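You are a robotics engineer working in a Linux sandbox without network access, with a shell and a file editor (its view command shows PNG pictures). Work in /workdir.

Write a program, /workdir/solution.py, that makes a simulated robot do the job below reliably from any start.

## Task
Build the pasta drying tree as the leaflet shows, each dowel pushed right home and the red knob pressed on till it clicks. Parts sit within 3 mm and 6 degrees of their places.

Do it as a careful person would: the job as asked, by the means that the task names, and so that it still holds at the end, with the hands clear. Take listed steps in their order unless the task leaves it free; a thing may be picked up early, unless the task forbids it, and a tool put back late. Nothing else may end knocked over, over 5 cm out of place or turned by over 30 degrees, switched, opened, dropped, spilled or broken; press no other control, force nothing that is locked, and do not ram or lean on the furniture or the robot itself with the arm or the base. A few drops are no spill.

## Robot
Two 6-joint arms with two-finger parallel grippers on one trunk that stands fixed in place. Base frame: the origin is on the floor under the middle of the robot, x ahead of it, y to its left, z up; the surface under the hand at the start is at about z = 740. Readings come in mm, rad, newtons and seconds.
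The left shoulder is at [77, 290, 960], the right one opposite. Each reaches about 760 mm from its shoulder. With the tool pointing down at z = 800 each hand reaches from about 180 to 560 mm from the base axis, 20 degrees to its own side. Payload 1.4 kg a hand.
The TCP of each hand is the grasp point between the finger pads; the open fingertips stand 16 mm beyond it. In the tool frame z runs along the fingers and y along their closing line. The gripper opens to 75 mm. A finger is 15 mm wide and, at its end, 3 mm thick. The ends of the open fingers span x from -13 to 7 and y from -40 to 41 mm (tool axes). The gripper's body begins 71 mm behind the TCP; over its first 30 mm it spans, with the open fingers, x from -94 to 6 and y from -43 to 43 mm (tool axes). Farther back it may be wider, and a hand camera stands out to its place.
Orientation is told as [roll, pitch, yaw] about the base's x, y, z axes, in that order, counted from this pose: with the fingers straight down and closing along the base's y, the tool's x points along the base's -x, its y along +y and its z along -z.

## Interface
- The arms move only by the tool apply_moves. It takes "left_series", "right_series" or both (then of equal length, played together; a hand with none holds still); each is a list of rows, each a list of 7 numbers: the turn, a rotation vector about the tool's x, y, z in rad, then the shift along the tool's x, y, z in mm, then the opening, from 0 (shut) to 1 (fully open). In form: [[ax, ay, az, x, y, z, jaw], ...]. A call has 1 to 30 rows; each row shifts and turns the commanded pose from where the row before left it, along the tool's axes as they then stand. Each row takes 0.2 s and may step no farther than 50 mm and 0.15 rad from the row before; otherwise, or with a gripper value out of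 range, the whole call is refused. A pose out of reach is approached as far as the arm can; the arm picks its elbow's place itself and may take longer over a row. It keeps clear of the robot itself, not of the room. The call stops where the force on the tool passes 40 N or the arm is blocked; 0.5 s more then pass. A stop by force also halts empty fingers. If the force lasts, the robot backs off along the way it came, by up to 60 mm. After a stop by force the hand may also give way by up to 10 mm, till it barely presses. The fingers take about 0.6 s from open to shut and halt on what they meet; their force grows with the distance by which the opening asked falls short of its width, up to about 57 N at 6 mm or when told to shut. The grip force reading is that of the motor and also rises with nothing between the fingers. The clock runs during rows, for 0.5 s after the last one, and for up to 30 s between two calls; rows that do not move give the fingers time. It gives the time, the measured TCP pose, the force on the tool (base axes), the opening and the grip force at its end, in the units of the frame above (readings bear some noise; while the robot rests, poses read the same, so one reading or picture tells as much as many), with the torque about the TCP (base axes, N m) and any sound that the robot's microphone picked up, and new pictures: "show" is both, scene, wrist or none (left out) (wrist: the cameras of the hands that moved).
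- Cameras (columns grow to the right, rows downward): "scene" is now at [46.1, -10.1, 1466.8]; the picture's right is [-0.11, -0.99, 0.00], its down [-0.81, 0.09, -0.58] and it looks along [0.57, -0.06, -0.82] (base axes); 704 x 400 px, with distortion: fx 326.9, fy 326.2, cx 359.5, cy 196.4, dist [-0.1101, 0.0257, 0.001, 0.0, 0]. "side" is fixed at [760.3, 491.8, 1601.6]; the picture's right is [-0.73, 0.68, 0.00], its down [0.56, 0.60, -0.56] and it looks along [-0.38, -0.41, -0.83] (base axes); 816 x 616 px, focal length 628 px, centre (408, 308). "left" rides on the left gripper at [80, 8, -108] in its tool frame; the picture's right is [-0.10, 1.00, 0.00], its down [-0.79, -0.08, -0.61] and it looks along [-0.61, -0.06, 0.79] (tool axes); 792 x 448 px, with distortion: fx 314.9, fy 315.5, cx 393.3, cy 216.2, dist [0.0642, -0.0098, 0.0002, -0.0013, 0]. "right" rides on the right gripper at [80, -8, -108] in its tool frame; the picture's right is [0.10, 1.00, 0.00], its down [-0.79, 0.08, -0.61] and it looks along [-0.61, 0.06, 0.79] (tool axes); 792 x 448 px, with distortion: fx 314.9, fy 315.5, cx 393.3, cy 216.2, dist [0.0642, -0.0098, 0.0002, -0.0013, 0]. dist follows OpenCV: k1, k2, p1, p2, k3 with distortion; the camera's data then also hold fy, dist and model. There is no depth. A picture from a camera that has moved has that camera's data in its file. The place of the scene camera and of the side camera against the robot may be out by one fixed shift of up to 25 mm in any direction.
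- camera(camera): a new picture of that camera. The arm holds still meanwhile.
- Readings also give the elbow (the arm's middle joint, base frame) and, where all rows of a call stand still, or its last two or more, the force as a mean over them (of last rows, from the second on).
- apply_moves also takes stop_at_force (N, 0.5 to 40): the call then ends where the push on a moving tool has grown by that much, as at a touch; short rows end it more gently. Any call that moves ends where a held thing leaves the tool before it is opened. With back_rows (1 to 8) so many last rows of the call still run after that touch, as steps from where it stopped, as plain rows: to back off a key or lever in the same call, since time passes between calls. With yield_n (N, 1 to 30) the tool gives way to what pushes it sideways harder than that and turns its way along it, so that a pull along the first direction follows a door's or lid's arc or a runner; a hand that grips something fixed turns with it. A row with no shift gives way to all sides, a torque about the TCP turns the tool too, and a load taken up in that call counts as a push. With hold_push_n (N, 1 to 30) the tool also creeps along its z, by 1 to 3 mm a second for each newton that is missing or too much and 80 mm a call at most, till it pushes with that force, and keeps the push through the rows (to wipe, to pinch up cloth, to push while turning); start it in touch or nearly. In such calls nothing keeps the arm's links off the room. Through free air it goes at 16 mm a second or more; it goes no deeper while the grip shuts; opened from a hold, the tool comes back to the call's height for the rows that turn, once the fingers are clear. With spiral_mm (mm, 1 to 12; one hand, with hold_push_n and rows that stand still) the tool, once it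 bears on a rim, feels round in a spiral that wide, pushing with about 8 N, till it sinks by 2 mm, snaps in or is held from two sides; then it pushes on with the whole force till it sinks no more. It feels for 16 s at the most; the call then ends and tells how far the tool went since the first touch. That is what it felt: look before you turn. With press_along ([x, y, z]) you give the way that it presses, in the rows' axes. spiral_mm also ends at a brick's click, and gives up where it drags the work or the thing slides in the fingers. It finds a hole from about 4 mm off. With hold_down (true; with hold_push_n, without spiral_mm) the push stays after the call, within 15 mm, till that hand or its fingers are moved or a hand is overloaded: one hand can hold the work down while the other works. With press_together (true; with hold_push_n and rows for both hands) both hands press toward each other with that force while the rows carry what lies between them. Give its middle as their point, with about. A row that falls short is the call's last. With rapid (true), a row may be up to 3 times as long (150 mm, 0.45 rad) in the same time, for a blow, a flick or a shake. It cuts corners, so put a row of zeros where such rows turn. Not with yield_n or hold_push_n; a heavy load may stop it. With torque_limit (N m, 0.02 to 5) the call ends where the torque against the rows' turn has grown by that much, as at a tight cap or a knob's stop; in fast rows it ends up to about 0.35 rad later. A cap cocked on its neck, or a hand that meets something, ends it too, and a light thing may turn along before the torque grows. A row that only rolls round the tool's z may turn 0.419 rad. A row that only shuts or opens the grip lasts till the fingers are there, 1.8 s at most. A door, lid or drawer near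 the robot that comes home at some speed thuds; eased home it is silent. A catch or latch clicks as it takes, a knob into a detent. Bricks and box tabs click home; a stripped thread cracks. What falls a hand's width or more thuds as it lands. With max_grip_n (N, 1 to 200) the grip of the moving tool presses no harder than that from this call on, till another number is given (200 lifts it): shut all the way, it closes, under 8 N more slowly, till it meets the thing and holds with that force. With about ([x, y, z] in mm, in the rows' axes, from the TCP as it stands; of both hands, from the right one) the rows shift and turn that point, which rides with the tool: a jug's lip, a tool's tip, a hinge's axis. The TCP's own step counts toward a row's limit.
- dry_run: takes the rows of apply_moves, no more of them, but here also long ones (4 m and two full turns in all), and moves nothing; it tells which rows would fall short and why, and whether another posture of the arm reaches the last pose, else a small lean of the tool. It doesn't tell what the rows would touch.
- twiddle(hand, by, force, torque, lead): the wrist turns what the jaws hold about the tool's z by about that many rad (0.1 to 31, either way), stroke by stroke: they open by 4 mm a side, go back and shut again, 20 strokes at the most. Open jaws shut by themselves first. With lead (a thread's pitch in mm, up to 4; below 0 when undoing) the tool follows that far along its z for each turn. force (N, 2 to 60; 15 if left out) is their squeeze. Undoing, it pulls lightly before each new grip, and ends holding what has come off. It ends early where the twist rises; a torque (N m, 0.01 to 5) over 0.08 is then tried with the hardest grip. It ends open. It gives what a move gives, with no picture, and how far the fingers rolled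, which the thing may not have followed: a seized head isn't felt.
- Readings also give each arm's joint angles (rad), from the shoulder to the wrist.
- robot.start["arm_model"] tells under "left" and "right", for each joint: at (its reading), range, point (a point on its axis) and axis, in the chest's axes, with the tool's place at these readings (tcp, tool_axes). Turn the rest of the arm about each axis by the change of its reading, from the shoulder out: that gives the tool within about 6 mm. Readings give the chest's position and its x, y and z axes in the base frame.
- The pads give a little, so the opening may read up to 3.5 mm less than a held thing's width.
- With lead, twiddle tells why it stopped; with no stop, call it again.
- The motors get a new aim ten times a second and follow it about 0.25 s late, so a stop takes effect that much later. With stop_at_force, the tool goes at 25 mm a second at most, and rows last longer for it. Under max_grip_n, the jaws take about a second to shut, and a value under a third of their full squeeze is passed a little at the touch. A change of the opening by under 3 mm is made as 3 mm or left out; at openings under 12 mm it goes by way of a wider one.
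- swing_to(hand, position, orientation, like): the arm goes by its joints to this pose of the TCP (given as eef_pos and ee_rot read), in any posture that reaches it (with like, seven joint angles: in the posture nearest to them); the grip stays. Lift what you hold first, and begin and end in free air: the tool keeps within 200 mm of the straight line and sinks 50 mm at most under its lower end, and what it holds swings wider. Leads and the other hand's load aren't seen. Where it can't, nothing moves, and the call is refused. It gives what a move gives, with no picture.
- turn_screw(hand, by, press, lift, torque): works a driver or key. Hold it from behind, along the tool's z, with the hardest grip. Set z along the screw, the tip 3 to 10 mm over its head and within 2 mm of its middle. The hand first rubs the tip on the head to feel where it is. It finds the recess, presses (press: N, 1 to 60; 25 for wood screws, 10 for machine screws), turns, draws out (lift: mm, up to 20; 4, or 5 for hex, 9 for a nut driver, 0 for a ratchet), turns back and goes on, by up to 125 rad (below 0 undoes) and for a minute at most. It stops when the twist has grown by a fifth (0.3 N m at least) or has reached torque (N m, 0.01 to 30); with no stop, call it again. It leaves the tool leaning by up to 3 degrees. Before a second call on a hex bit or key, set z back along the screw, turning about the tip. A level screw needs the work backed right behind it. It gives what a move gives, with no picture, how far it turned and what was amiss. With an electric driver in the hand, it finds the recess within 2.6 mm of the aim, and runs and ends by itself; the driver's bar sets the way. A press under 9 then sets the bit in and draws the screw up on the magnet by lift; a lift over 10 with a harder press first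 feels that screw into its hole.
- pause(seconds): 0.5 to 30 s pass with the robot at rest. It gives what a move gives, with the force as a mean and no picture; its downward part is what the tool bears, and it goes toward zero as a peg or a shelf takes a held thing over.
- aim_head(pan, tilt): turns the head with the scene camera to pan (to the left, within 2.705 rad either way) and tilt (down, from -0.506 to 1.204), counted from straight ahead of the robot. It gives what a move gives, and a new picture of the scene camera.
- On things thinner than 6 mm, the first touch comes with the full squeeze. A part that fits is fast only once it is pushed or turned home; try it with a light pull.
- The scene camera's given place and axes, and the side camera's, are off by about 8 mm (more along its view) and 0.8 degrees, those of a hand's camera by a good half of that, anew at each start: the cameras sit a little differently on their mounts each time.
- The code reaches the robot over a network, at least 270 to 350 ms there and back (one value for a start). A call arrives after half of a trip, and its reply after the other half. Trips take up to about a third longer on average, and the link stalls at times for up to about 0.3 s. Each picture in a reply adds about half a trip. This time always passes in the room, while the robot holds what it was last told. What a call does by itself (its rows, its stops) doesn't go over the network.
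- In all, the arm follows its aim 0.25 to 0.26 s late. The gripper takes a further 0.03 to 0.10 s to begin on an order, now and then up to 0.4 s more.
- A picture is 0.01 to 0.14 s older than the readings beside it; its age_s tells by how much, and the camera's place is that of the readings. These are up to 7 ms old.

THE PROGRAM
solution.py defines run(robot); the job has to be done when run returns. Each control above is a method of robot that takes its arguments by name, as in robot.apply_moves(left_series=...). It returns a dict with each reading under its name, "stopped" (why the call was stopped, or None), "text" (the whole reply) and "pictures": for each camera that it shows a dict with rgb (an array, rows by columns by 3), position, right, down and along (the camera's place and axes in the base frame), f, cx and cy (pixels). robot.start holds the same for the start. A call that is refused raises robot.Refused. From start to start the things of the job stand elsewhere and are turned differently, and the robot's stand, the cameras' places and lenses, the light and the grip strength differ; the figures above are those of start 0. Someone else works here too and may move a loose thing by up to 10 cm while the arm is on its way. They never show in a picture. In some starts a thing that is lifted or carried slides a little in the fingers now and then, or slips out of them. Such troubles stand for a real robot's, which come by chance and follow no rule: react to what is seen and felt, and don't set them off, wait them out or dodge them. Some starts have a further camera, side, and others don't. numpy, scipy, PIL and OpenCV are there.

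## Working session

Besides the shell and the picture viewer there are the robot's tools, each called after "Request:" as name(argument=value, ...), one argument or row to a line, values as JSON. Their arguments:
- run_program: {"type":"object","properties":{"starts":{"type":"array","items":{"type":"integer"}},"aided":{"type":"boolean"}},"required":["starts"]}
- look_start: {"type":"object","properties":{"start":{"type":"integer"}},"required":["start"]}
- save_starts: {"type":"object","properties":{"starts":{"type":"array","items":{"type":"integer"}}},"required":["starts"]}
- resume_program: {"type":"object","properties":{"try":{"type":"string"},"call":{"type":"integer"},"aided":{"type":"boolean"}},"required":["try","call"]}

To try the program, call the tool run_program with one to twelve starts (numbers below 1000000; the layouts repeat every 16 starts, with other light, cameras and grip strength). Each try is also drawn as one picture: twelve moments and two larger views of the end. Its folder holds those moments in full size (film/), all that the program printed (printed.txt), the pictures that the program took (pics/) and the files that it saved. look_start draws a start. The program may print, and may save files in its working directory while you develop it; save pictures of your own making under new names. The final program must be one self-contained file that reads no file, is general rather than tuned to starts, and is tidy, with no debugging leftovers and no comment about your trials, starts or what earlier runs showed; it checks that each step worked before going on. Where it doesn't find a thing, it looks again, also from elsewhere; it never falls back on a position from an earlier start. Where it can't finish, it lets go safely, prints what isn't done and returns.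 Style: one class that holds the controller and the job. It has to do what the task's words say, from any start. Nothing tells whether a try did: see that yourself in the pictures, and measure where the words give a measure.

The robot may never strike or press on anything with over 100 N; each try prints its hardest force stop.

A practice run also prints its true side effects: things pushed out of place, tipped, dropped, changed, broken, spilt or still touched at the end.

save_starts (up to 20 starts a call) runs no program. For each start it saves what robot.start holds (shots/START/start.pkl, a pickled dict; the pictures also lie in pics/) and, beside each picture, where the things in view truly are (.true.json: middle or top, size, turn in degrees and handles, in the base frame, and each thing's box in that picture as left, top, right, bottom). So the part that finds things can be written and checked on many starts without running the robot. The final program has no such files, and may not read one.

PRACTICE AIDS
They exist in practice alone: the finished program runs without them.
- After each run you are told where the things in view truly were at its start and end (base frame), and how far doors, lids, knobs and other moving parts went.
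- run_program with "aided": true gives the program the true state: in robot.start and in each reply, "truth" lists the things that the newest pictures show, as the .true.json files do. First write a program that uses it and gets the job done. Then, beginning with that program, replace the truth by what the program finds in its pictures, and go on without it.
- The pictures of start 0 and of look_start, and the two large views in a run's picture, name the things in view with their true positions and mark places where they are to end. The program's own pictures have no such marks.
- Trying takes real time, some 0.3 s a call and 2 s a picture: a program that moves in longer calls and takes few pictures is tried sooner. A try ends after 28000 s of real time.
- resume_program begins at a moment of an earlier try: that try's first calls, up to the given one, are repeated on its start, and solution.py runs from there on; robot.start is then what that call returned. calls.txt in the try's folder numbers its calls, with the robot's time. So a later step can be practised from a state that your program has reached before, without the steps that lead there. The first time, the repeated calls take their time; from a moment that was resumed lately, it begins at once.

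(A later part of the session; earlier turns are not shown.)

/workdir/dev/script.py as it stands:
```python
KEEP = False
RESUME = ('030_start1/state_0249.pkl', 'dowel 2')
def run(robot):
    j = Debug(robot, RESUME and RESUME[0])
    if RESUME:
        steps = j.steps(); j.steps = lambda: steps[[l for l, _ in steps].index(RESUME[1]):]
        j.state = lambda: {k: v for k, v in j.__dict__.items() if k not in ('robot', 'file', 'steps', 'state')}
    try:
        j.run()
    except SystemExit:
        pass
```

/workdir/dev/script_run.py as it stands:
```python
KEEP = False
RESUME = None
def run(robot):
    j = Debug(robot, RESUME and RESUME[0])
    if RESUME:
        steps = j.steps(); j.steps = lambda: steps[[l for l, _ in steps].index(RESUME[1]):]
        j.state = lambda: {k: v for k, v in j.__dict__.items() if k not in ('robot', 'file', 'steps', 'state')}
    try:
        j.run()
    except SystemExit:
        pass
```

```bash
cd /workdir/dev; ls -la src; wc -l src/*; cat rs.sh build.sh last.sh ed.py
```

```text
total 116
drwxr-xr-x 2 agent agent  4096 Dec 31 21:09 .
drwxr-xr-x 4 agent agent  4096 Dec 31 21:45 ..
-rw-r--r-- 1 agent agent  3001 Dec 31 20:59 10_geometry.py
-rw-r--r-- 1 agent agent  5761 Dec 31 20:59 20_robot.py
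-rw-r--r-- 1 agent agent 11158 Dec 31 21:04 30_shapes.py
-rw-r--r-- 1 agent agent  7737 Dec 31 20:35 40_pictures.py
-rw-r--r-- 1 agent agent 17357 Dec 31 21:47 50_filter.py
-rw-r--r-- 1 agent agent  7630 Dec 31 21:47 55_survey.py
-rw-r--r-- 1 agent agent 11425 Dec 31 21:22 60_motion.py
-rw-r--r-- 1 agent agent  3825 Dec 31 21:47 70_steps.py
-rw-r--r-- 1 agent agent  9617 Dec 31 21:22 75_carry.py
-rw-r--r-- 1 agent agent  9401 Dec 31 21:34 80_join.py
-rw-r--r-- 1 agent agent  3088 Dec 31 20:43 85_job.py
-rw-r--r-- 1 agent agent    38 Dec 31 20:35 90_run.py
   98 src/10_geometry.py
  100 src/20_robot.py
  203 src/30_shapes.py
  144 src/40_pictures.py
  294 src/50_filter.py
  127 src/55_survey.py
  193 src/60_motion.py
   87 src/70_steps.py
  172 src/75_carry.py
  160 src/80_join.py
   59 src/85_job.py
    3 src/90_run.py
 1640 total
#!/bin/bash
# rs.sh RUN CALL LABEL : build for resuming; without arguments a whole run
cd /workdir/dev; cp script_run.py script.py
[ -n "$1" ] && sed -i "s|^RESUME = None|RESUME = ('$1/state_$(printf %04d $2).pkl', '$3')|" script.py
./build.sh debug
#!/bin/bash
# build.sh [debug]
cd /workdir/dev
cat src/[1-8]*.py > main.py
if [ "$1" = debug ]; then (cat main.py; grep -v '^exec(open' debug.py; cat script.py) > ../solution.py; else cat main.py src/9*.py > ../solution.py; fi
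#!/bin/bash
# last.sh [from-call] [grep -v pattern]: notes of the newest run
cd /workdir/runs; d=$(ls -d [0-9]* | tail -1); echo $d
awk -v f=${1:-0} '{n=substr($1,2)+0; if (substr($1,1,1)!="[" || n>=f) print}' $d/notes.txt | grep -Ev "${2:-^$}" | sed -E 's/ d[0-9]=([4-9][0-9]|100)//g' | cut -c1-220
def sub(path, old, new, count=1):
    path='/workdir/dev/'+path
    s=open(path).read(); assert old in s,(path,old[:70]); open(path,'w').write(s.replace(old,new,count))
def between(path, a, b, new):
    path='/workdir/dev/'+path
    s=open(path).read(); i=s.index(a); j=s.index(b,i) if b else len(s); open(path,'w').write(s[:i]+new+s[j:])
```

```bash
cd /workdir/dev; cat src/00* src/10* src/20* 2>/dev/null
```

```text
"""Builds the pasta drying tree with two soft arms.

One Kalman filter holds the places of the parts together with the errors of the arms and cameras, and is
fed with the edges that the cameras see. Lengths are in mm, angles in rad, poses are 4 x 4 matrices.
"""

import re
from functools import partial
from types import SimpleNamespace as Box

import cv2
import numpy as np
from scipy.spatial import ConvexHull
from scipy.spatial.transform import Rotation

# ---------------------------------------------------------------------------------------------- poses

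X, Y, Z = np.eye(3)
DEGREE = np.pi / 180


def length(vectors):
    return np.linalg.norm(vectors, axis=-1)


def unit(vectors):
    return vectors / np.maximum(length(vectors), 1e-12)[..., None]


def frame(at=(0, 0, 0), axes=np.eye(3)):
    """A pose, or a stack of poses, from its origin and its axes (as columns)."""
    pose = np.zeros(np.broadcast_shapes(np.shape(at)[:-1], np.shape(axes)[:-2]) + (4, 4))
    pose[..., :3, :3], pose[..., :3, 3], pose[..., 3, 3] = axes, at, 1
    return pose


def shift(x=0.0, y=0.0, z=0.0):
    return frame(np.stack(np.broadcast_arrays(x, y, z), -1))


def spin(axis, angle):
    vectors = np.multiply.outer(angle, axis)
    return frame(axes=Rotation.from_rotvec(vectors.reshape(-1, 3)).as_matrix().reshape(vectors.shape + (3,)))


def twist(six):
    return frame(six[:3], cv2.Rodrigues(np.array(six[3:], float))[0])


def twist_of(pose):
    return np.r_[pose[:3, 3], Rotation.from_matrix(pose[:3, :3]).as_rotvec()]


def inverse(pose):
    back = np.swapaxes(pose[..., :3, :3], -1, -2)
    return frame(-(back @ pose[..., :3, 3:])[..., 0], back)


def carry(pose, points):
    moved = np.atleast_2d(points) @ np.swapaxes(pose[..., :3, :3], -1, -2) + pose[..., None, :3, 3]
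    return moved[..., 0, :] if np.ndim(points) == 1 else moved


def adjoint(pose):
    """Turns a small motion along a pose's own axes into one along its parent's."""
    axes = pose[:3, :3]
    return np.block([[axes, np.cross(pose[:3, 3], axes.T).T], [np.zeros((3, 3)), axes]])


def glide(start, end, shares):
    """Poses on the straight way between two poses."""
    step = twist_of(inverse(start) @ end)
    return np.array([start @ twist(step * share) for share in shares])


def heading(vector):
    return np.arctan2(vector[..., 1], vector[..., 0])


def wrapped(angle, period=2 * np.pi):
    return (angle + period / 2) % period - period / 2


def mesh(*ranges):
    """All combinations of the given values, one flat array for each."""
    return [values.ravel() for values in np.meshgrid(*ranges, indexing='ij')]


def spread(shifts, degrees):
    """The covariance of a pose from its standard deviations."""
    return np.diag(np.r_[np.broadcast_to(shifts, 3), np.broadcast_to(degrees, 3) * DEGREE] ** 2)


def hand_down(pitch=0.0, yaw=0.0):
    """The hand's attitude with the fingers down, then tipped forward by pitch and turned by yaw."""
    return spin(Z, yaw) @ spin(Y, np.pi - np.asarray(pitch))


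# ---------------------------------------------------------------------------------------------- the robot

HANDS = ('left', 'right')
OTHER = {'left': 'right', 'right': 'left'}
SHOULDER = {'left': np.array([60.0, 300.0, 960.0]), 'right': np.array([60.0, -300.0, 960.0])}
HIP, UPPER_ARM, FOREARM, CRANK, WRIST = 20.0, 264.0, 252.3, 0.2402, 74.0
WRIST_TO_TCP = np.array([44.0, 0.0, 166.3])
JOINT_LOW = np.array([-2.3, -1.45, 0.5, -1.5, -1.3, -2.0])
JOINT_HIGH = np.array([2.3, 2.0, 2.9, 1.5, 1.3, 2.0])
JOINT_STIFFNESS = np.array([80.0, 80.0, 80.0, 10.0, 10.0, 10.0]) * 1000   # N mm per rad
JOINT_FRICTION = np.array([2.5, 3.5, 3.5, 3.0, 3.0, 3.0]) / 1000          # rad by which a joint trails its aim
JOINT_LEVER = np.array([450.0, 450.0, 350.0, 250.0, 200.0, 150.0])        # mm of travel per rad, roughly
FULL_GAP = 75.0
ARM_GUARD = 26.0                                                          # the robot keeps its arms this far apart
PARK = {'left': shift(200, 480, 1000) @ hand_down(0.2, 0.9), 'right': shift(200, -480, 1000) @ hand_down(0.2, -0.9)}
ROBOT_PLATE = (shift(-32, 0, 845), np.array([200.0, 430.0, 35.0]))
ARM_FOOT = np.array([62.0, 62.0, 60.0])
ROBOT_MAST = (shift(-20, 0, 1200), np.array([70.0, 70.0, 340.0]))

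# The left finger in the tool frame, with y counted from the pad: cross sections, and the edges that its camera sees.
FINGER_SECTIONS = ([(6.3, -0.9, 17), (6.3, 2.3, 17), (-3, -0.6, 17), (-3, 2.3, 17)],
                   [(6.3, 0.9, -13), (6.3, 7.5, -13), (-30, 0.8, -13), (-30, 7.5, -13)],
                   [(6.4, 3.7, -62), (6.4, 24, -52), (6.4, 24, -62), (-75, 3.7, -62), (-75, 24, -62)])
FINGER_EDGES = (((6.3, -0.69, 13.8), (6.38, 2.81, -45.3)), ((-6.2, -0.37, 12.6), (-36.8, 1.23, -20.9)),
                ((6.1, 2.86, 13.1), (6.19, 7.0, -10.1)), ((6.22, 8.32, -14.9), (6.53, 22.8, -50.0)))
# Balls (x, y, z, radius) that fill one finger, and the rest of the hand with its camera.
FINGER_BALLS = np.array([(2, 1, 12.5, 4.5), (-1, 2, 3, 8), (-3, 4, -12, 10), (-20, 4, -13, 9), (-7, 8, -33, 14),
                         (-35, 8, -35, 14), (-10, 12, -52, 16), (-40, 12, -54, 16)], float)
HAND_BALLS = np.array([(x, y, -86, 27) for x in (-70, -44, -18) for y in (-32, 0, 32)]
                      + [(-44, 0, -128, 38), (-44, 0, -166, 42), (82, 0, -115, 25), (35, 0, -118, 22)], float)
# Balls along the arm: after which joint, how far towards the next, and the radius.
LINK_BALLS = ((1, 0.4, 45), (1, 0.7, 45), (2, 0, 55), (2, 0.25, 48), (2, 0.5, 42), (2, 0.75, 40), (3, 0, 45))


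def arm_at(hand, joints):
    """The tool's pose, and a point on and the direction of each joint's axis, for one or many postures."""
    swing, shoulder, elbow, nod, wag, roll = np.moveaxis(joints, -1, 0)
    links = [frame(SHOULDER[hand]) @ spin(Z, swing)]
    links.append(links[-1] @ shift(x=HIP) @ spin(Y, shoulder))
    links.append(links[-1] @ shift(z=UPPER_ARM) @ spin(Y, elbow - CRANK))
    links.append(links[-1] @ shift(z=FOREARM) @ spin(Y, nod + CRANK))
    links.append(links[-1] @ shift(z=WRIST) @ spin(X, wag))
    links.append(links[-1] @ spin(Z, roll))
    return Box(tool=links[-1] @ frame(WRIST_TO_TCP), links=links, points=np.stack([link[..., :3, 3] for link in links], -2),
               axes=np.stack([link[..., :3, k] for link, k in zip(links, (2, 1, 1, 1, 0, 2))], -2))


def joints_at(hand, tool):
    """The elbow-up posture for one or many tool poses; a pose beyond reach gives a stretched elbow."""
    wrist = carry(tool, -WRIST_TO_TCP) - SHOULDER[hand]
    swing = heading(wrist)
    axes = spin(Z, -swing) @ tool
    pitch = np.arctan2(axes[..., 0, 2], axes[..., 2, 2]) % (2 * np.pi)
    out = length(wrist[..., :2]) - HIP - WRIST * np.sin(pitch)
    up = wrist[..., 2] - WRIST * np.cos(pitch)
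    bend = np.arccos(np.clip((out ** 2 + up ** 2 - UPPER_ARM ** 2 - FOREARM ** 2) / (2 * UPPER_ARM * FOREARM), -1, 1))
    shoulder = np.arctan2(out, up) - np.arctan2(FOREARM * np.sin(bend), UPPER_ARM + FOREARM * np.cos(bend))
    return np.stack([swing, shoulder, bend + CRANK, pitch - shoulder - bend - CRANK,
                     -np.arcsin(np.clip(axes[..., 1, 2], -1, 1)), np.arctan2(axes[..., 1, 0], axes[..., 1, 1])], -1)


def leeway(joints):
    """The least distance of any joint from its limit; below 0 the posture is out of reach."""
    return np.minimum(joints - JOINT_LOW, JOINT_HIGH - joints).min(-1)


def strain(joints):
    """A cost that prefers postures with a straight wrist and room to spare."""
    return 0.6 * joints[..., 4] ** 2 + 0.25 * joints[..., 5] ** 2 + 12 * np.clip(0.2 - leeway(joints), 0, None)


def place_balls(pose, balls):
    centres = carry(pose, balls[:, :3])
    return np.concatenate([centres, np.broadcast_to(balls[:, 3:], centres.shape[:-1] + (1,))], -1)


def finger_balls(gap):
    return np.vstack([(FINGER_BALLS + (0, gap / 2, 0, 0)) * (1, side, 1, 1) for side in (-1, 1)])


def hand_balls(tool, gap):
    return place_balls(tool, np.vstack([finger_balls(gap), HAND_BALLS]))


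def link_balls(arm):
    """Balls that fill the upper arm, the forearm and the wrist."""
    centres = np.stack([arm.points[..., k, :] * (1 - s) + arm.points[..., k + 1, :] * s for k, s, _ in LINK_BALLS], -2)
    return np.concatenate([centres, np.broadcast_to([[r] for *_, r in LINK_BALLS], centres.shape[:-1] + (1,))], -1)


def gap_to_box(balls, pose, half):
    beyond = np.abs((balls[..., :3] - pose[:3, 3]) @ pose[:3, :3]) - half
    return (length(np.maximum(beyond, 0)) + np.minimum(beyond.max(-1), 0) - balls[..., 3]).min(-1)


def gap_to_balls(balls, others):
    square = (balls[..., :3] ** 2).sum(-1)[..., None] + (others[:, :3] ** 2).sum(-1) - 2 * balls[..., :3] @ others[:, :3].T
    return (np.sqrt(np.maximum(square, 0)) - balls[..., 3:] - others[:, 3]).min((-1, -2))
```

```bash
cd /workdir/dev; cat src/30* src/40*
```

```text
# ---------------------------------------------------------------------------------------------- the parts

def slab(x0, x1, y0, y1, z0, z1):
    return np.column_stack(mesh((x0, x1), (y0, y1), (z0, z1))).astype(float)


def tenon(z0, z1):
    return np.vstack([slab(-12, 12, -8, 8, z0, z1 - 2), slab(-10, 10, -6, 6, z1, z1)])


def lathe(profile, sides):
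    angles = (np.arange(sides) + 0.5) * 2 * np.pi / sides
    return np.vstack([np.c_[r * np.cos(angles), r * np.sin(angles), np.full(sides, z)] for r, z in profile])


def octagon(height):
    radius = 20 / np.cos(np.pi / 8)
    return lathe([(radius, 0), (radius, height)], 8)


def planes_of(corners):
    return np.unique(np.round(ConvexHull(corners).equations, 5), axis=0)


def within(solids, points):
    inside = [(points @ planes[:, :3].T + planes[:, 3]).max(1) < 0 for planes in solids]
    return np.any([np.zeros(len(points), bool)] + inside, 0)


def edge_rows(corners, step):
    """Samples along the edges of a convex piece: point, tangent, and the normals of the two faces."""
    corners = np.unique(np.round(corners, 6), axis=0)
    hull, rows = ConvexHull(corners), []
    for face, neighbours in enumerate(hull.neighbors):
        for corner, other in enumerate(neighbours):
            first, second = hull.equations[[face, other], :3]
            if other > face and first @ second < 0.9999:
                a, b = corners[np.delete(hull.simplices[face], corner)]
                count = max(1, round(length(b - a) / step))
                rows += [(a + (b - a) * (k + 0.5) / count, unit(b - a), first, second) for k in range(count)]
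    return np.array(rows)


def mark_rows(points, tangents, normal):
    """Samples of a line that is drawn on a face."""
    return np.stack(np.broadcast_arrays(points, unit(tangents), normal, normal), 1)


def shape(pieces, step=3.0, marks=()):
    """A body of convex pieces: its solids, and samples of all edges but the seams between the pieces."""
    solids, kept = [planes_of(piece) for piece in pieces], list(marks)
    for k, piece in enumerate(pieces):
        rows, others = edge_rows(piece, step), solids[:k] + solids[k + 1:]
        keep = ~within(others, rows[:, 0] + 0.02 * (rows[:, 2] + rows[:, 3]))
        for near, far in ((2, 3), (3, 2)):
            normal = rows[:, near].copy()
            onward = rows[:, 0] + 0.05 * unit(rows[:, far] - normal * np.sum(normal * rows[:, far], 1, keepdims=True))
            below, above = within(others, onward - 0.02 * normal), within(others, onward + 0.02 * normal)
            keep &= above | ~below
            rows[below & above, far] = normal[below & above]
        kept.append(rows[keep])
    points, tangents, first, second = np.swapaxes(np.concatenate(kept), 0, 1)
    bend = np.sum(first * second, 1)
    return Box(solids=solids, points=points, tangents=tangents, first=first, second=second,
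               smooth=(bend > 0.8) & (bend < 0.9999), sunk=1.7 * within(solids, points + 0.1 * unit(first + second)))


def kind(label, pieces, bulk, step=3.0, marks=(), pits=(), twins=frame()[None], tracked=True, lean=0.0):
    """A kind of thing.

    bulk: boxes round it, the main one first. pits: the mouths of its dark holes. twins: turns that leave it as it is.
    """
    boxes = [(frame((corners.max(0) + corners.min(0)) / 2), np.ptp(corners, axis=0) / 2) for corners in bulk]
    balls = []
    for pose, half in boxes:
        radius = half.min()
        places = mesh(*[np.linspace(radius - h, h - radius, int(np.ceil(min(h / radius, 12)))) for h in half])
        balls += [(*centre, radius) for centre in np.column_stack(places) + pose[:3, 3]]
    boxes = [(spin(Y, lean) @ pose, half) for pose, half in boxes]
    pieces = [carry(spin(Y, lean), piece) for piece in pieces]
    return Box(label=label, fine=shape(pieces, step, marks), rough=shape(bulk[:1], max(step, boxes[0][1].max() / 7)),
               boxes=boxes, balls=np.array(balls), middle=boxes[0][0][:3, 3], pits=pits, twins=twins, tracked=tracked,
               pitch=np.clip(np.median(boxes[0][1]) / 3, 4, 12))


def rim_of(mouth):
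    """The dark rim of a countersunk hole."""
    angles = np.arange(16) * np.pi / 8
    ring = np.c_[np.cos(angles), np.sin(angles), 0 * angles] @ mouth[:3, :3].T
    return mark_rows(carry(mouth, -Z) + 5.3 * ring, np.cross(mouth[:3, 2], ring), mouth[:3, 2])


def gripper_solids(gap):
    pieces = [slab(62, 102, -20, 20, -140, -90), slab(-80, -8, -36, 36, -210, -120), slab(-94, 6.4, -50, 50, -120, -61)]
    for side in (-1, 1):
        pieces += [(np.array(a + b) + (0, gap / 2, 0)) * (1, side, 1) for a, b in zip(FINGER_SECTIONS, FINGER_SECTIONS[1:])]
    return [planes_of(piece) for piece in pieces]


def finger_marks(gap):
    rows = []
    for side in (-1, 1):
        for ends in FINGER_EDGES:
            a, b = (np.array(ends) + (0, gap / 2, 0)) * (1, side, 1)
            rows.append(mark_rows(np.linspace(a, b, 16), b - a, X))
    return shape([], marks=rows)


# Each part has its origin at the middle of the end that goes on first, and is pushed home against its z.
TABLE = 740.0
BAR_HEIGHT, PLAIN_HEIGHT, DRILLED_HEIGHT, KNOB_CENTRE = 30.0, 95.0, 165.0, 21.5
DOWEL_LENGTH, HOLE_DEPTH, RACK_HEIGHT = 190.0, 30.0, 21.0
FLIP = spin(Z, np.pi)
SPINS = spin(Z, np.arange(0, 360, 15) * DEGREE)
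LAID = spin(Y, np.pi / 2) @ spin(Z, np.pi)   # takes z to x, and x up
MOUTHS = np.array([spin(Z, (k - 2) * np.pi / 4) @ shift(20, 0, 45 + 15 * k) @ LAID for k in range(8)])
DOWEL_SEATS = MOUTHS @ shift(z=-HOLE_DEPTH)
KNOB_PROFILE = [(15.5 * np.cos(a), KNOB_CENTRE + 15.5 * np.sin(a)) for a in np.arange(-45, 90, 15) * DEGREE]

FOOT = kind('foot bar', [slab(-140, -25.3, -25, 25, 0, 30), slab(25.3, 140, -25, 25, 0, 30),
                         slab(-25.3, 25.3, -25, 25, 0, 15), tenon(15, 56)],
            [slab(-140, 140, -25, 25, 0, 30), slab(-12, 12, -8, 8, 30, 56)])
CROSS = kind('cross bar', [carry(turn, piece) for turn in (frame(), FLIP) for piece in (
                 slab(-25, 25, 25.4, 140, 0, 30),
                 np.vstack([slab(-25, 25, 8.25, 25.4, 15, 29), slab(-25, 25, 9.25, 25.4, 30, 30)]),
                 np.vstack([slab(12.3, 25, -9.25, 9.25, 15, 29), slab(13.3, 25, -9.25, 9.25, 30, 30)]))],
             [slab(-25, 25, -140, 140, 0, 30)], pits=[shift(z=30)])
PLAIN = kind('plain post', [octagon(PLAIN_HEIGHT), tenon(PLAIN_HEIGHT, 121)],
             [slab(-19, 19, -19, 19, 0, 102), slab(-12, 12, -8, 8, 102, 121)], 2.0)
DRILLED = kind('drilled post', [octagon(DRILLED_HEIGHT), lathe([(5, DRILLED_HEIGHT), (5, 176), (4, 177)], 24)],
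               [slab(-19, 19, -19, 19, 0, DRILLED_HEIGHT), slab(-5, 5, -5, 5, DRILLED_HEIGHT, 177)], 2.0,
               [rim_of(mouth) for mouth in MOUTHS], MOUTHS)
DOWEL = kind('dowel', [lathe([(3.5, 0), (5, 1.5), (5, DOWEL_LENGTH - 1.5), (3.5, DOWEL_LENGTH)], 24)],
             [slab(-4.5, 4.5, -4.5, 4.5, 0, DOWEL_LENGTH)],
             twins=np.vstack([SPINS, shift(z=DOWEL_LENGTH) @ spin(X, np.pi) @ SPINS]))
KNOB = kind('knob', [lathe(KNOB_PROFILE, 32), lathe([(12.5, 0), (12.5, 11)], 32)], [slab(-13, 13, -13, 13, 4, 35)], twins=SPINS)
RACK = kind('dowel rest', [slab(-72, 72, -154, 154, 0, 6)], [slab(-72, 72, -154, 154, 0, 7), slab(-72, -60, -154, 154, 7, 23),
                                                           slab(60, 72, -154, 154, 7, 23)], 20.0, tracked=False)
LEAFLET = kind('leaflet', [slab(0, 4, -220, 220, 0, 310)], [slab(0, 40, -230, 230, 0, 315)], 20.0,
               tracked=False, lean=28 * DEGREE)
LINK_SOLIDS = [planes_of(slab(-50, 50, -50, 50, -40, 300))]
POSTS = ('plain', 'drilled')
DOWELS = [f'dowel {k + 1}' for k in range(8)]
KINDS = {'foot': FOOT, 'cross': CROSS, 'drilled': DRILLED, 'plain': PLAIN, 'knob': KNOB,
         **dict.fromkeys(DOWELS, DOWEL), 'rack': RACK, 'leaflet': LEAFLET}
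# The ways in which a part may rest on the table, each with the turns (degrees) at which it is looked for.
STANCES = {'foot': [(frame(), np.arange(0, 180, 4))], 'cross': [(frame(), np.arange(0, 180, 4))],
           'drilled': [(frame(), np.arange(0, 90, 30))], 'plain': [(frame(), np.arange(0, 90, 30))],
           'knob': [(frame(), np.arange(0, 90, 30))], **dict.fromkeys(DOWELS, [(shift(z=5) @ LAID, np.arange(0, 180, 3))])}
ON_RACK = [(shift(z=RACK_HEIGHT) @ LAID, np.arange(0, 180, 3))]
STAND_OFF, LIFT = 55.0, 40.0


def grips(points, pitches, yaws, widths, costs, base=frame()):
    """Poses of the hand on a part: the pads at each point, the hand tipped and turned by so many degrees."""
    poses = base @ frame(points) @ hand_down(pitches * DEGREE, yaws * DEGREE) @ shift(z=-5)
    return Box(poses=poses, widths=widths + 0 * costs, costs=costs, opening=min(FULL_GAP, np.max(widths) + 24))


def foot_grips():
    pitches, yaws = mesh(np.arange(-26, 56, 8), np.arange(0, 360, 90))
    return grips((0, 0, 46), pitches, yaws, np.where(yaws % 180, 24, 16), (pitches / 45) ** 2 + 0.2 * (yaws % 180 > 0))


def cross_grips():
    places, pitches, yaws = mesh((-115, -85, -60, -46, 46, 60, 85, 115), np.arange(-30, 51, 10), (90, 270))
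    return grips(np.c_[0 * places, places, 0 * places + 18], pitches, yaws, 50, (places / 55) ** 2 + (pitches / 45) ** 2)


def post_grips(height):
    depths, pitches, yaws = mesh((16, 32, 48), np.arange(-32, 66, 8), np.arange(0, 360, 45))
    return grips(np.outer(height - depths, Z), pitches, yaws, 40, ((pitches - 15) / 40) ** 2 + np.abs(depths - 32) / 60)


def knob_grips():
    pitches = np.arange(-40, 61, 5)
    return grips((0, 0, KNOB_CENTRE), pitches, 0, 31, ((pitches - 20) / 40) ** 2)


def dowel_grips():
    places, heights, pitches = mesh((115, 125, 135, 145, 175), (2, 9), np.arange(10, 51, 5))
    costs = ((pitches - 50) / 40) ** 2 + ((places - 135) / 40) ** 2 + 3.0 * (heights > 2)
    return grips(np.c_[places, 0 * places, heights], pitches, 180, 10, costs, inverse(LAID))


def steadying_grips(holes):
    """Grips on the drilled post level with one of these holes, from behind it and to one side."""
    holes, rises, pitches = mesh(holes, (0, 8), np.arange(36, 69, 8))
    costs = ((pitches - 68) / 30) ** 2 + 0.3 * (rises == 0)
    return grips(np.outer(MOUTHS[holes, 2, 3] + rises, Z), pitches, heading(MOUTHS[holes, :3, 2]) / DEGREE - 45, 40, costs)


GRIPS = {'foot': foot_grips(), 'cross': cross_grips(), 'plain': post_grips(PLAIN_HEIGHT), 'drilled': post_grips(DRILLED_HEIGHT),
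         'knob': knob_grips(), **dict.fromkeys(DOWELS, dowel_grips())}

# How the parts join: on what, in which of these seats, how deep, how much too high to aim, and the force that ends it.
JOINS = {'cross': Box(base='foot', seats=np.array([frame(), FLIP]), depth=41.0, play=1.2, high=0.0, firm=8.0),
         'plain': Box(base='foot', seats=shift(z=BAR_HEIGHT) @ np.array([frame(), FLIP]), depth=26.0, play=1.1, high=0.0, firm=8.0),
         'drilled': Box(base='plain', seats=shift(z=PLAIN_HEIGHT) @ np.array([frame(), FLIP]), depth=22.0, play=1.1, high=0.0, firm=8.0),
         'knob': Box(base='drilled', seats=shift(z=DRILLED_HEIGHT) @ SPINS, depth=12.0, play=0.8, high=0.0, firm=8.0)}
DOWEL_JOINS = [Box(base='drilled', seats=seat @ SPINS, depth=HOLE_DEPTH, play=0.9, high=1.2, firm=8.0) for seat in DOWEL_SEATS]


# ---------------------------------------------------------------------------------------------- pictures

def view_of(camera, picture):
    """A picture made ready for measuring. Its tone is high on wood and on the knob, and low on the table."""
    axes = Rotation.from_matrix(np.c_[picture['right'], picture['down'], picture['along']]).as_matrix()
    image = cv2.GaussianBlur(np.asarray(picture['rgb'], np.float32), (0, 0), 0.7)
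    red, _, blue = np.moveaxis(np.log(image + 15), -1, 0)
    return Box(camera=camera, image=image, tone=red - blue + 0.5 * np.minimum(blue, 4.3),
               given=frame(picture['position'], axes), focal=np.array([picture['f'], picture.get('fy', picture['f'])]),
               centre=np.array([picture['cx'], picture['cy']]) - 0.5, dist=np.asarray(picture.get('dist', np.zeros(5)), float))


def project(view, points):
    """Pixels of points in the camera's frame."""
    depth = np.maximum(points[..., 2], 1e-3)
    x, y = points[..., 0] / depth, points[..., 1] / depth
    k1, k2, p1, p2, k3 = view.dist
    r2 = np.minimum(x * x + y * y, 2.5)
    gain = 1 + r2 * (k1 + r2 * (k2 + r2 * k3))
    bent = (x * gain + 2 * p1 * x * y + p2 * (r2 + 2 * x * x), y * gain + p1 * (r2 + 2 * y * y) + 2 * p2 * x * y)
    return np.stack(bent, -1) * view.focal + view.centre


def in_picture(view, points, border=4):
    pixels = project(view, points)
    return (points[..., 2] > 15) & np.all((pixels > border) & (pixels < np.array(view.tone.shape[::-1]) - 1 - border), -1)


def sample(image, pixels, method=cv2.INTER_LINEAR):
    """Values of an image at a two-dimensional array of pixels."""
    pixels = np.clip(pixels, -5000, 5000).astype(np.float32)
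    return cv2.remap(image, pixels[..., 0], pixels[..., 1], method, borderMode=cv2.BORDER_REPLICATE)


def hidden(points, eye, solids, margin):
    """Which points lie behind one of the solids, grown by margin, as seen from eye."""
    covered = np.zeros(len(points), bool)
    for planes in solids:
        start = planes[:, :3] @ eye + planes[:, 3] - margin
        slope = (points - eye) @ planes[:, :3].T
        cross = -start / np.where(np.abs(slope) < 1e-9, 1e-9, slope)
        covered |= np.where(slope < -1e-9, cross, 0).max(1) < np.where(slope < -1e-9, 1, cross).min(1).clip(None, 1)
    return covered


def visible(view, points, blockers):
    """Which points of the camera's frame show. blockers: (solids, their pose in that frame, margin)."""
    shown = in_picture(view, points)
    for solids, pose, margin in blockers:
        if shown.any():
            back = inverse(pose)
            shown[shown] = ~hidden(carry(back, points[shown]), back[:3, 3], solids, margin)
    return shown


def outline(view, model, pose, blockers=()):
    """The numbers of a shape's edge samples that show, and which of them lie on its silhouette."""
    sight = inverse(pose)[:3, 3] - model.points
    first, second = np.sum(sight * model.first, 1) > 0, np.sum(sight * model.second, 1) > 0
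    picks = np.flatnonzero(np.where(model.smooth, first ^ second, first | second))
    points = model.points[picks] + model.sunk[picks, None] * unit(sight[picks])
    picks = picks[visible(view, carry(pose, points), [(model.solids, pose, -0.05), *blockers])]
    return picks, (first ^ second)[picks]


def trace(view, model, pose, picks):
    """Where edge samples lie in the picture, their outward normals, and how they move with the shape's pose."""
    points = carry(pose, model.points[picks])
    pixels = project(view, points)
    by_shift = np.stack([project(view, points + 0.01 * axis) - pixels for axis in (X, Y, Z)], -1) * 100
    along = unit(np.einsum('nij,nj->ni', by_shift, model.tangents[picks] @ pose[:3, :3].T))
    outward = np.einsum('nij,nj->ni', by_shift, (model.first[picks] + model.second[picks]) @ pose[:3, :3].T)
    normals = np.c_[-along[:, 1], along[:, 0]]
    normals *= np.where(np.sum(outward * normals, 1) < 0, -1, 1)[:, None]
    return Box(pixels=pixels, normals=normals, scale=view.focal[0] / points[:, 2],
               slopes=np.concatenate([by_shift, np.cross(points[:, None], by_shift)], -1))


def edges_near(view, line, reach):
    """For each sample the three strongest edges within reach: offsets along its normal, and trust from 0 to 1."""
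    steps = np.arange(-reach - 1, reach + 1.01, 0.5)
    across = line.pixels[:, None] + steps[:, None] * line.normals[:, None]
    along = (line.normals[:, ::-1] * (1, -1))[:, None]
    profile = sum(sample(view.image, across + side * along, cv2.INTER_CUBIC) for side in (-1.5, 0, 1.5)) / 3
    slope = length(profile[:, 2:] - profile[:, :-2])
    before, middle, after = slope[:, :-2], slope[:, 1:-1], slope[:, 2:]
    peaks = np.where((middle > before) & (middle >= after), middle, 0)
    places = steps[2:-2] + 0.25 * (before - after) / np.minimum(before - 2 * middle + after, -1e-6)
    best = np.argsort(-peaks, 1)[:, :3]
    strength = np.take_along_axis(peaks, best, 1) * np.clip(110 / (profile.mean((1, 2)) + 25), 0.9, 2.2)[:, None]
    trust = np.clip(strength / 14 - 0.15, 0, 1) * (0.7 + 0.3 * strength / (strength[:, :1] + 1e-6))
    return np.take_along_axis(places, best, 1), trust


def contrast(tone, inner, outer):
    """From -1 to 1: how much more like wood the inner pixels are than the outer ones; 0 where the tone is blanked."""
    return np.nan_to_num(np.tanh((sample(tone, inner) - sample(tone, outer)) / 0.4))


def scan(view, eye, tone, thing, stances, spots):
    """Tries a thing in every stance on every spot; gives the poses and how well their silhouettes fit."""
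    back, model, scores = inverse(eye), thing.rough, []
    gap = min(7.0, thing.boxes[0][1].min() + 1.5)
    for stance in stances:
        points = carry(stance, model.points) + spots[:, None]
        tangents, first, second = (v @ stance[:3, :3].T for v in (model.tangents, model.first, model.second))
        sight = eye[:3, 3] - points
        rim = (np.sum(sight * first, -1) > 0) ^ (np.sum(sight * second, -1) > 0)
        used = rim.any(0)
        outward = unit(np.cross(tangents[used], sight[:, used]))
        outward *= gap * np.sign(np.sum(outward * (first + second)[used], -1, keepdims=True))
        inner, outer = (project(view, carry(back, points[:, used] + side * outward)) for side in (-0.7, 1))
        scores.append(np.sum(contrast(tone, inner, outer) * rim[:, used], 1) / rim.sum(1))
    return (frame(spots) @ stances[:, None]).reshape(-1, 4, 4), np.concatenate(scores)


def largest_blob(mask, size):
    opened = cv2.morphologyEx(mask.astype(np.uint8), cv2.MORPH_OPEN, np.ones((size, size)))
    labels = cv2.connectedComponents(opened)[1]
    return labels == 1 + np.argmax(np.bincount(labels.ravel(), minlength=2)[1:])


def blank(view, eye, tone, thing, pose):
    """Blanks the part of a tone picture that a thing covers."""
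    cover = np.zeros(tone.shape, np.uint8)
    for centre, half in thing.boxes:
        corners = carry(inverse(eye) @ pose @ centre, slab(-1, 1, -1, 1, -1, 1) * half)
        cv2.fillConvexPoly(cover, cv2.convexHull(np.round(project(view, corners)).astype(np.int32)), 1)
    tone[cover > 0] = np.nan


def darkness(view, thing, pose, blockers=()):
    """How dark the picture is where a thing at this pose (in the camera's frame) has its holes, summed over them."""
    total = 0.0
    for pit in thing.pits:
        mouth = pose @ pit
        facing = -unit(mouth[:3, 3]) @ mouth[:3, 2]
        points = carry(mouth, np.array([(0, 0, 0.2), (16, 0, 0.2), (-16, 0, 0.2)]))
        if facing > 0.2 and visible(view, points[:1], blockers)[0]:
            hole, *beside = np.log(sample(view.image, project(view, points)[None])[0, :, 0] + 10)
            total += np.clip(np.mean(beside) - hole, 0, 1.5) - 0.25
    return total
```

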